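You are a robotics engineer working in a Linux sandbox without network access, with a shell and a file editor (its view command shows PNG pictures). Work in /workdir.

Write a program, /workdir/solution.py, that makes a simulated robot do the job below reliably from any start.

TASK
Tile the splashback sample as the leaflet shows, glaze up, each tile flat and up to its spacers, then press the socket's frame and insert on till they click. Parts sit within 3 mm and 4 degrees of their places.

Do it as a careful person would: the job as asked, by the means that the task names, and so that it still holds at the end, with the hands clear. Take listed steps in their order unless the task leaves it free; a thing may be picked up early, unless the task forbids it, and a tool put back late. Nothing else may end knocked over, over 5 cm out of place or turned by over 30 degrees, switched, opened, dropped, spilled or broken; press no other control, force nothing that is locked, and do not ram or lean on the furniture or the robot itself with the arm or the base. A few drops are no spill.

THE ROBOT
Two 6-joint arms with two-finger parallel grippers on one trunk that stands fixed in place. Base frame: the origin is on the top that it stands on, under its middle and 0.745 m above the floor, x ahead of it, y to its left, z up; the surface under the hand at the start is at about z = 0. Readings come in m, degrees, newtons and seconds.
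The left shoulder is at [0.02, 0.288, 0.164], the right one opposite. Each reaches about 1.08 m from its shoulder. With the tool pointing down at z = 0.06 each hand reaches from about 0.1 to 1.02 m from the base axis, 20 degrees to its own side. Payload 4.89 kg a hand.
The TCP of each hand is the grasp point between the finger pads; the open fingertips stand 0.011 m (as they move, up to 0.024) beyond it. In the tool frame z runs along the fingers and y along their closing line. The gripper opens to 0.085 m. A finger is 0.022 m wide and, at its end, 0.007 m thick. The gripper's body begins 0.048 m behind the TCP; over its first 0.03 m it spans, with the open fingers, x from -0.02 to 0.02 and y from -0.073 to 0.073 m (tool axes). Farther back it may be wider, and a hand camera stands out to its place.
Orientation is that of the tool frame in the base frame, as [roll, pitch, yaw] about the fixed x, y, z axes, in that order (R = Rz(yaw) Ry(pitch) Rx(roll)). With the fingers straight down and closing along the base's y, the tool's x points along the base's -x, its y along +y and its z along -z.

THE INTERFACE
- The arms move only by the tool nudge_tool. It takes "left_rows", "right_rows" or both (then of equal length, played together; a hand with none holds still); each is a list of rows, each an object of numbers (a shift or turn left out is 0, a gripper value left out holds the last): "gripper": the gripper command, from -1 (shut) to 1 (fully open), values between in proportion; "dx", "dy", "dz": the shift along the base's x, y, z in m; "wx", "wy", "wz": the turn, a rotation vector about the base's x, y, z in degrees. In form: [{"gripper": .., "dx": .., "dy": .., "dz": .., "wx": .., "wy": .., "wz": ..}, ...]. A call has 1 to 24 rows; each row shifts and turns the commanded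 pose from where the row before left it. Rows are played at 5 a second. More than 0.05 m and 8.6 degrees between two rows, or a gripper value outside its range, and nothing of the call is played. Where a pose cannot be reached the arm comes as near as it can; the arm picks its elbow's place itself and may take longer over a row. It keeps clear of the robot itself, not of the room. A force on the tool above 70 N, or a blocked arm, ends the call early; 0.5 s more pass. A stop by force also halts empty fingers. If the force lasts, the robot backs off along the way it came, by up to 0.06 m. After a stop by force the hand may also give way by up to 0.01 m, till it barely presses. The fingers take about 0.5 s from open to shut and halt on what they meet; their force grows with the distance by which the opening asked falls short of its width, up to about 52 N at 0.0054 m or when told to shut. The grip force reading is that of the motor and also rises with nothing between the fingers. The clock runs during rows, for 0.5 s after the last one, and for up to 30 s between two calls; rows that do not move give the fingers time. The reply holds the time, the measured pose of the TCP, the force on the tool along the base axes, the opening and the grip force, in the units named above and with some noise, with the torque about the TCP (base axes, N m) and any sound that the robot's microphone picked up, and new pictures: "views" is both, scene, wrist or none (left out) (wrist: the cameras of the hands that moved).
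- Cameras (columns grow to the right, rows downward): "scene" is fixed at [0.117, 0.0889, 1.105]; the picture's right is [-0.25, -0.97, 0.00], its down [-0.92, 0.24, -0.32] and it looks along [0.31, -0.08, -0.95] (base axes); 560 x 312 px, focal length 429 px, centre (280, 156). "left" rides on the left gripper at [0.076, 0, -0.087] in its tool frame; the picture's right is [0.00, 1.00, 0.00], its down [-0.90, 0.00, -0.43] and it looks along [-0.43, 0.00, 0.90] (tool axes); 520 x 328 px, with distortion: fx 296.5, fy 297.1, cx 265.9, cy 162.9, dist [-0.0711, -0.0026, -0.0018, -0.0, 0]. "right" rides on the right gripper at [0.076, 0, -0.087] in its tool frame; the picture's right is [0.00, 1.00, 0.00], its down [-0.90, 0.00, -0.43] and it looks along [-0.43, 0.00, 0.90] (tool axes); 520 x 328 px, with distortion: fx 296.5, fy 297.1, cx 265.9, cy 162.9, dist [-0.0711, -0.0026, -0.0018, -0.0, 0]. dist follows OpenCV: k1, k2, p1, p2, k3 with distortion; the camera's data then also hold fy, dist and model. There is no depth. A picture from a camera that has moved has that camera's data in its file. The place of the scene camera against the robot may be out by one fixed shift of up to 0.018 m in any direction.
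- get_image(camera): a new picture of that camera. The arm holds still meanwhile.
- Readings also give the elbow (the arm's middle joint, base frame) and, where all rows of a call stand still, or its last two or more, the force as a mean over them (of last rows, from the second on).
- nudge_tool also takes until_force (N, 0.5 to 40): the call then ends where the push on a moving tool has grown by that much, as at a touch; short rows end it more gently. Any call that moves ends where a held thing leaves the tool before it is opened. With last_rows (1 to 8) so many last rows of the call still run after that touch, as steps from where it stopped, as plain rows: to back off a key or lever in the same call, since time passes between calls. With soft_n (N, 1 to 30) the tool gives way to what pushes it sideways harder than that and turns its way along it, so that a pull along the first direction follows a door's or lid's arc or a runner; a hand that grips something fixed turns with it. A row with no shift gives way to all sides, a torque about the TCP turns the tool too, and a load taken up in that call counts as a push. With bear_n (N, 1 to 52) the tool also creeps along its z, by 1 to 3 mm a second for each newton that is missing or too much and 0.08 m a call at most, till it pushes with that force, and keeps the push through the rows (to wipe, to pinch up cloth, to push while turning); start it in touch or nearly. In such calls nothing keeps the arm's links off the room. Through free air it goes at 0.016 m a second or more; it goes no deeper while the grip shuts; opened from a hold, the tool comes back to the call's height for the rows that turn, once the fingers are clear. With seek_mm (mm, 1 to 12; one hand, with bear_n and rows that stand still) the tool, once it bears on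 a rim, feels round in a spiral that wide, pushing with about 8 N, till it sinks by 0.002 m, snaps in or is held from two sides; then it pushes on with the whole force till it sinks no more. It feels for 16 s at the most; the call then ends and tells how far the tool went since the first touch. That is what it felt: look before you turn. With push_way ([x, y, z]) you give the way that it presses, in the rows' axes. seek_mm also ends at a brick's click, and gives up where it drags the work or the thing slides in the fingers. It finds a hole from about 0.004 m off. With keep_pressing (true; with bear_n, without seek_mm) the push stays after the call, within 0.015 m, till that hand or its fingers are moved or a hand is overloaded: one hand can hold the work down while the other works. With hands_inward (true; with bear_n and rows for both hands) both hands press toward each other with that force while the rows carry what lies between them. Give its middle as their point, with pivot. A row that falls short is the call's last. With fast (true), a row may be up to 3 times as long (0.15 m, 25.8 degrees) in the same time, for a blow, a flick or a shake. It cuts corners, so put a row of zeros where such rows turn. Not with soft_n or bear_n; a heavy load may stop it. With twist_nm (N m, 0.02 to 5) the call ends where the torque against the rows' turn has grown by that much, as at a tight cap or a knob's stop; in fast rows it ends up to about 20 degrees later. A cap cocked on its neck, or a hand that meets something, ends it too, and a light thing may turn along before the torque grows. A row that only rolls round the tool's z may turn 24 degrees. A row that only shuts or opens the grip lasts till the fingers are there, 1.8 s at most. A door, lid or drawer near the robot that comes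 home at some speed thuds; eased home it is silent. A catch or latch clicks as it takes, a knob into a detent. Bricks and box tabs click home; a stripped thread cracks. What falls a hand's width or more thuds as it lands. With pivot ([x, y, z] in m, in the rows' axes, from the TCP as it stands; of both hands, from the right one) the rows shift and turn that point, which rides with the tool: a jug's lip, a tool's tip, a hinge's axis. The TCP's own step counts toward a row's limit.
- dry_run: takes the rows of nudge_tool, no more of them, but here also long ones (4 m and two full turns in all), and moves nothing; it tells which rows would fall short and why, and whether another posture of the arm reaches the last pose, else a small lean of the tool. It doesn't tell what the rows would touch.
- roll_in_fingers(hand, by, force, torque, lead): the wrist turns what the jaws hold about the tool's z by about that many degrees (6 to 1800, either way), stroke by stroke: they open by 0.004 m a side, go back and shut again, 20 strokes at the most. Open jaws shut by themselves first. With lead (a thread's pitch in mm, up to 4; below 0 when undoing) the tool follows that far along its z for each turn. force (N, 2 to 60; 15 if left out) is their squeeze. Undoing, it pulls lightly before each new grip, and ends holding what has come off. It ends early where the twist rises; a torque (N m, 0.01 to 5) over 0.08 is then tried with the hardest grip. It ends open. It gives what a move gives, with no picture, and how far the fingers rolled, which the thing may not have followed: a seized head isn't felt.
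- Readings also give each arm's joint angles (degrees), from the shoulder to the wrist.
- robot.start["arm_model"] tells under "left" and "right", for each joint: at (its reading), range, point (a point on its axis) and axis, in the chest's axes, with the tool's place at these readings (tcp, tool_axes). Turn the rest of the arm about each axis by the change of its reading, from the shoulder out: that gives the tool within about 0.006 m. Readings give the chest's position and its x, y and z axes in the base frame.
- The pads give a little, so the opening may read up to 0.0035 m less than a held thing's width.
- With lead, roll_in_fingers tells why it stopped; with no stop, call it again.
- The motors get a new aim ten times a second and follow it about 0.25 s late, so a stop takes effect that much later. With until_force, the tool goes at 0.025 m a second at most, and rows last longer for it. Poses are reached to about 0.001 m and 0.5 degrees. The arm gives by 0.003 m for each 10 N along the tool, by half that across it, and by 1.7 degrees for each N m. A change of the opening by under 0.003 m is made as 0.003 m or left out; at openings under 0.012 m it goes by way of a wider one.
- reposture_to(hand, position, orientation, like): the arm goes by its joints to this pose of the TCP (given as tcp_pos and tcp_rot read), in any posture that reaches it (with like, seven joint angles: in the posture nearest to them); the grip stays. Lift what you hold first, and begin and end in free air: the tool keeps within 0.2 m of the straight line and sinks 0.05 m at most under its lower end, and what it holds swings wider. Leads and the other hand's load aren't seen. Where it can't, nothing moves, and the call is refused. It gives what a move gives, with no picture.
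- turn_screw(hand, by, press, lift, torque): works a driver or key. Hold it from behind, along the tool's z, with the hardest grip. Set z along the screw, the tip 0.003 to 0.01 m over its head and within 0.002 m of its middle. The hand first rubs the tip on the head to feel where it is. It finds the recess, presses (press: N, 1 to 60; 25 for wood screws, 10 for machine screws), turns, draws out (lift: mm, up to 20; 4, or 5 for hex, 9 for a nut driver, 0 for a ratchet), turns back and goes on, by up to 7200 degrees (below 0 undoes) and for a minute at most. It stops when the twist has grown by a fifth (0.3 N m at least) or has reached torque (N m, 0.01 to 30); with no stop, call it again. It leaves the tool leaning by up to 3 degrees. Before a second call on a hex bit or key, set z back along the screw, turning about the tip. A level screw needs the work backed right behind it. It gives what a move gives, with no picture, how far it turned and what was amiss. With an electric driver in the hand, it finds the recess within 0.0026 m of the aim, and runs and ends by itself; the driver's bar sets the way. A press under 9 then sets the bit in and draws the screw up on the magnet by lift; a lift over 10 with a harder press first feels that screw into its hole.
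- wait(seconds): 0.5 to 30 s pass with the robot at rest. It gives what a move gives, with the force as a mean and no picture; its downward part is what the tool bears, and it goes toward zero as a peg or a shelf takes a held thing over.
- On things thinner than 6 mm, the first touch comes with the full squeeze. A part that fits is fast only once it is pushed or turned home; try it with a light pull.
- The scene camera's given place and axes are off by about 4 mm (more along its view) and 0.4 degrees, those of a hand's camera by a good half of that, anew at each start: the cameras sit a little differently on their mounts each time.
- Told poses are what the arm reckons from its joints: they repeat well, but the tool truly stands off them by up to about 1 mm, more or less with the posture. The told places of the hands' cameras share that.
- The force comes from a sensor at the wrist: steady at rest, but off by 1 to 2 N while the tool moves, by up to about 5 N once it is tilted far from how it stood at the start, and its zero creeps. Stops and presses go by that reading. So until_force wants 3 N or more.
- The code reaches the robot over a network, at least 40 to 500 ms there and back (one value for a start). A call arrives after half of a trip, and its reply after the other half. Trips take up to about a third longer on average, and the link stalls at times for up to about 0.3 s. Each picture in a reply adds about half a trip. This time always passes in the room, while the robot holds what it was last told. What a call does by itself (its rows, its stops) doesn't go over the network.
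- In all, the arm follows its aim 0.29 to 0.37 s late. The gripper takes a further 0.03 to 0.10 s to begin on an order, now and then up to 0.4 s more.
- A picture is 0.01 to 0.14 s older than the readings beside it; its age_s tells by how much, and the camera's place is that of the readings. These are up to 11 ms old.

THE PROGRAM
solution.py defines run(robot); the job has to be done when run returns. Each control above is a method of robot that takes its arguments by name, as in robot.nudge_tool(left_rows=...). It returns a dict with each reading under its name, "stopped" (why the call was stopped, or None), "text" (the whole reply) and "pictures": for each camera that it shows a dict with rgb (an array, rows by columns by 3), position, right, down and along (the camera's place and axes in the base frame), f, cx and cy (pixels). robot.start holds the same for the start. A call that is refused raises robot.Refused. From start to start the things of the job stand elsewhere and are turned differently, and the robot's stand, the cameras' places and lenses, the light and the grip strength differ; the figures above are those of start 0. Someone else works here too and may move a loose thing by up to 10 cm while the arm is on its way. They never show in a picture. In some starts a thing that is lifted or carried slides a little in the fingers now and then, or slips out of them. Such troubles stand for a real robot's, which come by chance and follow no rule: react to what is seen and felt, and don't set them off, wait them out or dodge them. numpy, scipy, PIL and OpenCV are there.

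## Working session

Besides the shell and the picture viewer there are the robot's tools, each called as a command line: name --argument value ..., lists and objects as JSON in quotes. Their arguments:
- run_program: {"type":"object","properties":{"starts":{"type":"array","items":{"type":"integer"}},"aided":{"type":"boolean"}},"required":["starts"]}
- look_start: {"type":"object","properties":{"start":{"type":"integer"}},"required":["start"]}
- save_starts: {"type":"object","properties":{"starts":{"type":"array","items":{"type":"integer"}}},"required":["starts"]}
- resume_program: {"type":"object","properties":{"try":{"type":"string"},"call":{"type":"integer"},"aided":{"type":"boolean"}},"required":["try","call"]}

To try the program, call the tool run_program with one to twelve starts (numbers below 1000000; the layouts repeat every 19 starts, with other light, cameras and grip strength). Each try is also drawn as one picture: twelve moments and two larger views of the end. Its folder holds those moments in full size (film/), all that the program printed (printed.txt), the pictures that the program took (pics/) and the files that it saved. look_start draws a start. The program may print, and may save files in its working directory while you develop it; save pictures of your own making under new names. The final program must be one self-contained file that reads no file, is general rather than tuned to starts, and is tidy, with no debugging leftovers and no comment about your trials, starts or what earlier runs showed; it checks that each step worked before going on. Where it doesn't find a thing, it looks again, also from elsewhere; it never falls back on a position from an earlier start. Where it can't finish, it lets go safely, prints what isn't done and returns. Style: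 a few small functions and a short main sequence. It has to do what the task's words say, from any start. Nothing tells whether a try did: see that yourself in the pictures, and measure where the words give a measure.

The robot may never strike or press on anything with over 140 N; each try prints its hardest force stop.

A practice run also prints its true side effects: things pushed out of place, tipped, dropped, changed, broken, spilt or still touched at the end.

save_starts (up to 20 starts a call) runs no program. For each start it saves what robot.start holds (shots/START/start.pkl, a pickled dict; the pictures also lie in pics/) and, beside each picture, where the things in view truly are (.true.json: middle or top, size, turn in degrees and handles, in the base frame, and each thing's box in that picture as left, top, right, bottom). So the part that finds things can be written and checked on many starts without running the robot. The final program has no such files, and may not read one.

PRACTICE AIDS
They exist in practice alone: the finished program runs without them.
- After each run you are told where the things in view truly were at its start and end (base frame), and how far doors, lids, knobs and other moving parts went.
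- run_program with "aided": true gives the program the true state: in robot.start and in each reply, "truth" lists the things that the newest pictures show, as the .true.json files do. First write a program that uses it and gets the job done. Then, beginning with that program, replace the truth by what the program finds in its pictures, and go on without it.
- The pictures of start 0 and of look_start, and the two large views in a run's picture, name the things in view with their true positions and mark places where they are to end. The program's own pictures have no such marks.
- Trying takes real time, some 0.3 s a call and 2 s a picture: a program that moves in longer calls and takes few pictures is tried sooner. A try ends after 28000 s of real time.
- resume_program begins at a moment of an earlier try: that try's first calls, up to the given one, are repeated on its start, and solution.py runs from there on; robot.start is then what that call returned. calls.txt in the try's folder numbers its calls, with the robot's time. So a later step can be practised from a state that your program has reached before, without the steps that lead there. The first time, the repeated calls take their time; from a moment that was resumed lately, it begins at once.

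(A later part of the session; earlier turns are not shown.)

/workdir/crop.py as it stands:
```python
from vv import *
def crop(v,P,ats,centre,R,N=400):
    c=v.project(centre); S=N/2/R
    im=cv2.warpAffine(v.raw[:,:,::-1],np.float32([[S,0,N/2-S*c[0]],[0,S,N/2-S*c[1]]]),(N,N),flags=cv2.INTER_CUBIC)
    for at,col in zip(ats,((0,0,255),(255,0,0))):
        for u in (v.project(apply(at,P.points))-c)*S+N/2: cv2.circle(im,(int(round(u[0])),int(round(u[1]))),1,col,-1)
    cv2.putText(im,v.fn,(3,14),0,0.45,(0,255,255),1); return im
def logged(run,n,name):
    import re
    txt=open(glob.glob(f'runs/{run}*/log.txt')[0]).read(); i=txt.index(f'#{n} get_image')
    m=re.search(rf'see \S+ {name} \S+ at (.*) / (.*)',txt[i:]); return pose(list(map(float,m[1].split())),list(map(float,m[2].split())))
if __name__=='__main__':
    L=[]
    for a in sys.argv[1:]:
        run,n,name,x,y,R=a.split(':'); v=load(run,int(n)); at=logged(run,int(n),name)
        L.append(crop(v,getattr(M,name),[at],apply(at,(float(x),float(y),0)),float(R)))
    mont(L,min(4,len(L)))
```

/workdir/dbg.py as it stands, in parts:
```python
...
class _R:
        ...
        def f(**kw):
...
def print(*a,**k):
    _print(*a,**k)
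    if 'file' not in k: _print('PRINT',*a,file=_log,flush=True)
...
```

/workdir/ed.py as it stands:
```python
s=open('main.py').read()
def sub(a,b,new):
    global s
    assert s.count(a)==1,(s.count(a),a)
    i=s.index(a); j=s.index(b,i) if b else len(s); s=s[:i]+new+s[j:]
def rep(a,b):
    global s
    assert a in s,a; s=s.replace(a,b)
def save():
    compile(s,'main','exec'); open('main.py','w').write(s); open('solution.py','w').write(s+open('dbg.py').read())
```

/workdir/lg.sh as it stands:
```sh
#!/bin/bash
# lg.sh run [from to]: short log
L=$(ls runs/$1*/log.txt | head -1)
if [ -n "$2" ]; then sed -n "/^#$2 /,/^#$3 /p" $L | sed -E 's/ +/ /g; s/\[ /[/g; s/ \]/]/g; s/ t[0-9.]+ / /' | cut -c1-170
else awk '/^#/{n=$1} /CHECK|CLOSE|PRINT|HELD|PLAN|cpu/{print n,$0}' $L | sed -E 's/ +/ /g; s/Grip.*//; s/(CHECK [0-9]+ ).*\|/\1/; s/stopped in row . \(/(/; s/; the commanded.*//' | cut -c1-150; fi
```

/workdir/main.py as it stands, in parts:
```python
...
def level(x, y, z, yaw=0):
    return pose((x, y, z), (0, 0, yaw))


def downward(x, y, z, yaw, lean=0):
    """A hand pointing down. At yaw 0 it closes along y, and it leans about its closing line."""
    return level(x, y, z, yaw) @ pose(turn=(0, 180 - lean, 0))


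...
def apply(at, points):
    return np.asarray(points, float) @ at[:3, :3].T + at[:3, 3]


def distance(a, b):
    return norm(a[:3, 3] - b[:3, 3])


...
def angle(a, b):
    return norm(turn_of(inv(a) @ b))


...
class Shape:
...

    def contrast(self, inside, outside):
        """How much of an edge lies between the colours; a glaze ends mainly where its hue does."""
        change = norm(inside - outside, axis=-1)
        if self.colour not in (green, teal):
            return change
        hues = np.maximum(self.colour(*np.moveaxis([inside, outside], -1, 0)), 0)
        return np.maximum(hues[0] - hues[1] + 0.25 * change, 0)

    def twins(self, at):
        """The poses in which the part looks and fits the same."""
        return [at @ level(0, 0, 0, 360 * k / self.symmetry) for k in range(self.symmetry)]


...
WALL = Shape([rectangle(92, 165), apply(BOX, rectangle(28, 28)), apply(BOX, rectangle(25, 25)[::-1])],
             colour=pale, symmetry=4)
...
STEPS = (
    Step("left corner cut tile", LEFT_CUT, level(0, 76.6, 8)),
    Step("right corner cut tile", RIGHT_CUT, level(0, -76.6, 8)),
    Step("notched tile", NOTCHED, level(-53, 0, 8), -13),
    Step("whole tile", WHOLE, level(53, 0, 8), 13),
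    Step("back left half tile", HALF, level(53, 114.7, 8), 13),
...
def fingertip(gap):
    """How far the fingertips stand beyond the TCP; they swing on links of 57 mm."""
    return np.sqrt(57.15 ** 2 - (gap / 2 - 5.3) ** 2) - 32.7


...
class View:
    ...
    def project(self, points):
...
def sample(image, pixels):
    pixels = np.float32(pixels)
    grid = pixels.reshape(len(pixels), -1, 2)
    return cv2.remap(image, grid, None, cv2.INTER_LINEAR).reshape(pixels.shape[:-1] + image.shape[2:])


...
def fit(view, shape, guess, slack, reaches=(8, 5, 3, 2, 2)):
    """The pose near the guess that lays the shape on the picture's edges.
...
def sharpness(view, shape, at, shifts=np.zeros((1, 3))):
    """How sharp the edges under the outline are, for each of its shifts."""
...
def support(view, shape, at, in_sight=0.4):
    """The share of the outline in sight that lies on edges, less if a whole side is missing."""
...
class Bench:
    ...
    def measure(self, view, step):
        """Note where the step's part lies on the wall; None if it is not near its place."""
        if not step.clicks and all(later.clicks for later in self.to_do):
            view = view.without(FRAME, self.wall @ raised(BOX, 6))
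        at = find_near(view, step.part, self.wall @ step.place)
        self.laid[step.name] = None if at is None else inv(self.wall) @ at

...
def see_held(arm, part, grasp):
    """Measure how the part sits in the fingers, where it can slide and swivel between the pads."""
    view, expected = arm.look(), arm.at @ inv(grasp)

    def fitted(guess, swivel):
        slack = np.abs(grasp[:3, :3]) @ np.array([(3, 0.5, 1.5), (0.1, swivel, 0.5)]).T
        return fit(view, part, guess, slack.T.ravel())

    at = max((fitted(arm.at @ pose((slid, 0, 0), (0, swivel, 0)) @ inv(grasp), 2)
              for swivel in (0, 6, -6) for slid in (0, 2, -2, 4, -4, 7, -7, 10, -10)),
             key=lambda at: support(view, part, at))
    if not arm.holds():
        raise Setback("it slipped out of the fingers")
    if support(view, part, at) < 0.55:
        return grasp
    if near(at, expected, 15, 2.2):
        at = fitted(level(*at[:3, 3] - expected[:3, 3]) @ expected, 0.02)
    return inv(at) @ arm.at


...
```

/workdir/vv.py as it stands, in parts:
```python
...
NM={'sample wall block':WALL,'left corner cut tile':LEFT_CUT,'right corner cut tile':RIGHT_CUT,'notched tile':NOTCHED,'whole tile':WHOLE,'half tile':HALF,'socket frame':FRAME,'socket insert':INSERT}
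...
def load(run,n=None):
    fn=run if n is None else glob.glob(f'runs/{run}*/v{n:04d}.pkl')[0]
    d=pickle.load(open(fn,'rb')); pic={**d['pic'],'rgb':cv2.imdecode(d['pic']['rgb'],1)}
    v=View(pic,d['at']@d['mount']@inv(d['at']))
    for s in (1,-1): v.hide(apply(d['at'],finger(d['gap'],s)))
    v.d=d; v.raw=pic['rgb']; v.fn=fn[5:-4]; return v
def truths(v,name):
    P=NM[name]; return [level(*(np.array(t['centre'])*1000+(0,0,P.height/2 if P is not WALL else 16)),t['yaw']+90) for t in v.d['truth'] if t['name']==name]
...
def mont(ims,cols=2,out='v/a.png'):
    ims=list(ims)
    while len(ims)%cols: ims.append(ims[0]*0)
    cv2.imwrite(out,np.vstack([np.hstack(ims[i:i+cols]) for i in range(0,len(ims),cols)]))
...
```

```bash
cd /workdir && cat > mh.py <<'EOF'
from crop import *
L=[]
for a in sys.argv[1:]:
    run,n,i=a.split(':'); v=load('01'+run.replace('_','_start'),int(n)); st=STEPS[int(i)]; P=st.part; name=[k for k in NM if NM[k] is P][0]
    T=min(truths(v,name),key=lambda t:distance(t,v.d['at'])); g=P.grips[0]
    gr,T=min(((downward(g.x,g.y,-g.bite,g.yaw+fl)@level(0,0,-fingertip(g.width)),tw) for fl in (0,180) for tw in P.twins(T)),key=lambda x:angle(x[1]@x[0],v.d['at']))
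    class A: at=v.d['at']; look=lambda:v; holds=lambda:True
    at=A.at@inv(see_held(A,P,gr)); e=A.at@inv(gr); e=fit(v,P,e,(.5,3,1.5,.02,.1,.5))
    print(a,f(inv(T)@at),round(support(v,P,at),2),sharpness(v,P,at)*10,'|',f(inv(T)@e),round(support(v,P,e),2),sharpness(v,P,e)*10)
    L.append(crop(v,P,[at,e],apply(v.d['at'],(45,0,14)),130))
mont(L,min(4,len(L)))
EOF
python3 mh.py 4_1:98:1 6_0:105:1 6_24:135:1 6_24:234:3
```

```text
4_1:98:1 -0.0 -5.3 2.0 / 4.6 -0.0 1.1 0.86 [27.8] | 0.4 -0.8 0.0 / -0.1 0.0 -0.0 0.73 [36.]
6_0:105:1 0.2 -3.5 1.2 / 3.2 -0.2 0.8 0.84 [26.] | 0.6 0.5 -0.0 / -0.1 -0.2 -0.2 0.8 [35.8]
6_24:135:1 0.2 -4.1 0.1 / 4.0 0.1 1.0 0.86 [32.3] | 0.5 -0.4 -1.2 / -0.0 0.1 -0.0 0.58 [32.7]
6_24:234:3 0.1 -0.4 -2.2 / -0.3 0.1 0.0 1.0 [39.1] | 0.1 -0.4 -2.1 / -0.3 0.1 0.0 1.0 [39.]
```

View /workdir/v/a.png

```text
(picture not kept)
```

```bash
cd /workdir && python3 - <<'EOF'
from ed import *
sub("    def contrast(","    def twins(",'''    def contrast(self, inside, outside):
        """How much of an edge lies between the colours; out of glare, a glaze ends with its hue."""
        change = inside - outside
        if self.colour not in (green, teal):
            return norm(change, axis=-1)
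        fading = self.colour(*np.moveaxis(change, -1, 0) - change.mean(-1))
        glare = np.clip(inside.min(-1) / 400 - 0.35, 0, 1)
        return np.maximum(fading + glare * norm(change, axis=-1), 0)

''')
rep("             key=lambda at: support(view, part, at))","             key=lambda at: sharpness(view, part, at)[0] * (1 - angle(at, expected) / 200))")
rep("if not step.clicks and all(later.clicks for later in self.to_do):","if not step.clicks:")
save()
EOF
python3 ev3.py 014,016 lh 1 | cut -c1-150
```

```text
close half tile 3 unseen 0 bad 0 rms [0.2 0.3 1.  0.2]
close left corner cut tile 15 unseen 0 bad 0 rms [0.3 1.1 0.6 0.4]
close notched tile 4 unseen 0 bad 0 rms [0.5 0.5 0.8 0.3]
close right corner cut tile 8 unseen 0 bad 0 rms [0.5 0.9 0.6 0.2]
close whole tile 8 unseen 0 bad 0 rms [0.5 0.6 0.7 0.1]
far half tile 229 unseen 0 bad 7 rms [0.8 1.  0.9 0.3] 6_1:291[ 1.3  2.   0.5 -0. ] 6_1:366[ 1.6  2.1  0.3 -0.1]
far left corner cut tile 146 unseen 0 bad 9 rms [0.6 1.3 0.9 0.3] 4_1:146[ 0.7  2.4  0.2 -0. ] 4_1:438[ 0.5  2.   0.6 -0.1]
far notched tile 109 unseen 0 bad 0 rms [0.6 0.8 0.8 0.3]
far right corner cut tile 129 unseen 0 bad 11 rms [0.8 0.9 0.9 0.3] 6_27:172[-0.5 -2.6 -1.3  0.2] 6_27:207[-0.5 -2.2 -1.1  0.3]
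far socket frame 30 unseen 0 bad 0 rms [0.4 0.6 0.9 0.2]
far socket insert 6 unseen 0 bad 0 rms [0.4 0.6 1.2 0.7]
far whole tile 94 unseen 0 bad 0 rms [0.8 0.7 1.  0.2]
held half tile 48 unseen 0 bad 0 rms [0.5 0.5 0.8 0.3]
held left corner cut tile 21 unseen 0 bad 0 rms [0.5 0.4 0.5 0.3]
held notched tile 14 unseen 0 bad 0 rms [0.6 0.3 0.6 0.4]
held right corner cut tile 18 unseen 0 bad 0 rms [0.5 0.5 0.5 0.3]
held socket frame 12 unseen 0 bad 0 rms [0.3 0.3 0.7 0.3]
held socket insert 10 unseen 0 bad 5 rms [0.3 0.6 1.2 3.2] 4_3:546[-0.   0.9  1.4  5.4] 6_1:449[ 0.8 -0.2  1.8  5.4]
held whole tile 12 unseen 0 bad 0 rms [0.4 0.5 0.9 0.2]
```

```bash
cd /workdir && python3 - <<'EOF'
from vv import *
def ortho(v,x0,x1,y0,y1,z,s=2):
    xs=np.arange(x1,x0,-1/s); ys=np.arange(y1,y0,-1/s)
    return sample(np.float32(v.raw),v.project(np.stack(np.broadcast_arrays(xs[:,None],ys,z),-1))),xs,ys
L=[]
for n,(y0,y1) in ((494,(-360,-140)),(503,(260,480))):
    v=load('014_start1',n); im,xs,ys=ortho(v,230,540,y0,y1,16,1.5); g=im.mean(2)
    m=np.uint8(g-cv2.medianBlur(np.uint8(g),41)>25); k,lab,st,c=cv2.connectedComponentsWithStats(m)
    for s,cc in zip(st[1:],c[1:]):
        if 100<s[4]<700 and s[3]<50: print(n,round(540-cc[1]/1.5-385,1),round(y1-cc[0]/1.5-60,1),'size',round(s[3]/1.5),round(s[2]/1.5))
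    L.append(im)
v=load('014_start1',37); im,_,_=ortho(v,428-155,428+155,60-170,60+170,59,1.5)
for y in range(-150,151,50): cv2.putText(im,f'|{y}',(int((170-y)*1.5)-2,100),0,0.4,(255,0,0),1)
L.append(im); cv2.imwrite('v/a.png',np.uint8(np.hstack(L))[:,:,::-1])
EOF
```

```text
494 91.0 -273.9 size 28 9
494 91.5 -359.2 size 27 7
494 5.6 -252.4 size 28 9
494 6.7 -356.3 size 27 8
494 -78.8 -227.3 size 29 9
494 -78.7 -271.5 size 28 9
494 -79.0 -337.0 size 27 8
494 -79.1 -381.3 size 28 9
503 91.2 362.2 size 28 8
503 91.2 276.8 size 28 9
503 6.5 356.9 size 27 8
503 5.6 256.6 size 27 8
503 -79.7 383.9 size 28 9
503 -79.3 229.4 size 28 9
503 -79.4 340.0 size 27 9
503 -79.7 273.5 size 27 8
```

View /workdir/v/a.png

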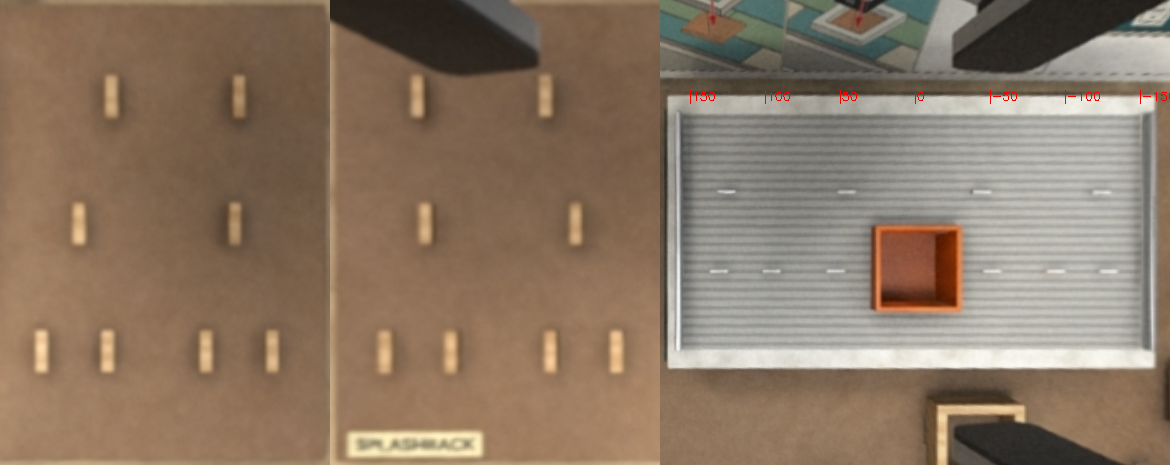

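```bash
cd /workdir && cat > tops.py <<'EOF'
from vv import *
import re
for d in [d for r in sys.argv[1].split(',') for d in sorted(glob.glob(f'runs/{r}*'))]:
    out=[]; prev=None
    for l in open(d+'/log.txt'):
        if m:=re.search(r'see track_wall WALL (\S+) at \S+ \S+ (\S+)',l): wz=float(m[2])
        if l.startswith('#'):
            if prev and 'bear_n' not in l: out.append(prev)
            prev=None
            if 'drag<slide_home' in l and 'bear_n' in l:
                z=float(re.search(r'\[(.*?)\]',l)[1].split()[2]); g=float(re.search(r' g (\S+)',l)[1]); prev=l.split()[3][0]+'%.1f'%(z-fingertip(g)-wz-8)
    print(d[5:],*out)
EOF
python3 tops.py 014,016; ./lg.sh 016_start27 128 150 | grep -v "^ see" | cut -c1-135
```

```text
014_start1 l0.8 r0.4 r0.4 l0.3 l0.4 r0.8 r0.2 r-0.1
014_start3 l0.1 r0.2 r-0.1 l-0.3 l0.4 r-0.0 r0.2 l0.2
016_start0 l0.5 r0.2
016_start1 l0.6 r0.1 r0.2 l0.6 l0.6 r0.7 r0.6 r-0.1 r0.5 r0.3
016_start24 l0.4 r0.7 r0.5 l0.6 r0.6 r0.3 r0.5 l0.7 l0.2 l0.7 l0.3
016_start27 l1.0 r0.1 r0.3 l0.7 r0.4 r0.3 r0.1 l0.9 r0.3
016_start28 l0.3 r0.1 r0.2 l0.4 l0.5
016_start30 l0.6 r0.3 r0.4 l0.8 r0.5 r-0.0 r0.4 l0.5 l0.7
#128 dry r every row is in reach
 PLAN right ('notched tile', 0, 0) 0.4 20.1 33
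#129 go<approach<pick r11 [325.8 -294.3 105.8] [-179.9 0. -90.1] F [0.1 0.2 0.5] g 85.3 0.2 
#130 get_image look<approach<pick
#131 jaws<pick r2 [326. -294.2 106.] [-179.9 -0.1 -90.1] F [0.1 0.1 0.6] g 32.6 0.1 
#132 go<pick r2 [327.9 -295.5 105.9] [-179.9 -0.1 -90.1] F [0.3 0. 0.6] g 32.6 0.0 
#133 feel<pick r10 {'until_force': 6} [328.3 -294.8 59.2] [-179.9 -0.1 -90.1] F [0.1 -0.6 0.7] g 32.6 0.0 
#134 get_image look<pick
#135 go<settle<pick r2 [327.1 -294.4 58.2] [-179.9 -0.1 -90.1] F [0.1 -0.4 0.3] g 32.6 0.0 
#136 settle<pick r2 [327.2 -294. 59.3] [-179.9 -0.1 -90.1] F [0.3 -0.5 0.6] g 32.6 0.0 
#137 settle<pick r2 [327.2 -294. 59.3] [-179.9 -0.1 -90.1] F [0.2 -0.3 0.3] g 32.6 0.1 
#138 settle<pick r2 [326.6 -295.3 59.1] [-179.9 -0.1 -90.1] F [0.3 -0.2 0.2] g 32.6 0.0 
#139 settle<pick r2 [327.4 -294.2 59.2] [-179.9 -0.1 -90.1] F [0.4 -0.3 0.2] g 32.6 0.0 
#140 feel<pick r8 {'until_force': 5} [327.9 -294.4 43.2] [-179.9 -0.1 -90.1] F [0.2 -0.3 0.2] g 32.6 0.0 
#141 jaws<pick r2 [327.5 -294.1 43.4] [179.7 0.1 -90.1] F [0.2 0.1 0.5] g 24.1 47.5 
#142 pick r4 [328.1 -294.8 57.9] [179.7 0.1 -90.1] F [0.1 -0.4 -0.6] g 24.1 47.2 
#143 go<pick r3 [327.4 -294.6 106.2] [179.7 0.1 -90.1] F [0.1 -0.7 -0.6] g 24.1 47.5 
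#144 go<lay r9 [298.1 10.4 106.4] [179.9 0.1 -90.1] F [0. -0.8 -0.9] g 24.1 46.7 
#145 get_image look<see_held
 TRUE notched tile (0.311, 0.01, 0.083) -90.0 0
 HELD NOTCHED -66.7 -0.6 31.3 / 0.1 0.1 -0.1 slid 0.2 -0.6 -0.8 / 0.0 -0.0 -0.2
#146 go<settle<lay r2 [299.7 10.4 109.2] [-179.7 -0.2 -90.1] F [0.1 -0.1 -0.9] g 24.1 47.3 
#147 settle<lay r2 [298.8 11. 109.5] [-179.7 -0.2 -90.1] F [-0.1 -0.4 -1.] g 24.1 46.8 
#148 feel<lay r24 {'until_force': 4} [298.8 11.5 83.7] [-179.7 0. -90.1] F [0. -0.7 1.3] g 24.1 47.1 STOP row 24 (right hand): touch th
#149 get_image look<see_held
 TRUE notched tile (0.312, 0.011, 0.06) -90.0 0
 HELD NOTCHED -66.1 0.8 8.9 / 0.0 -0.3 -0.1 slid -0.2 0.3 0.2 / 0.0 -0.0 0.0
#150 jaws<lay r2 [298.8 11.5 83.6] [-179.7 0. -90.1] F [-0.1 -0.6 0.6] g 27.9 0.0 
```

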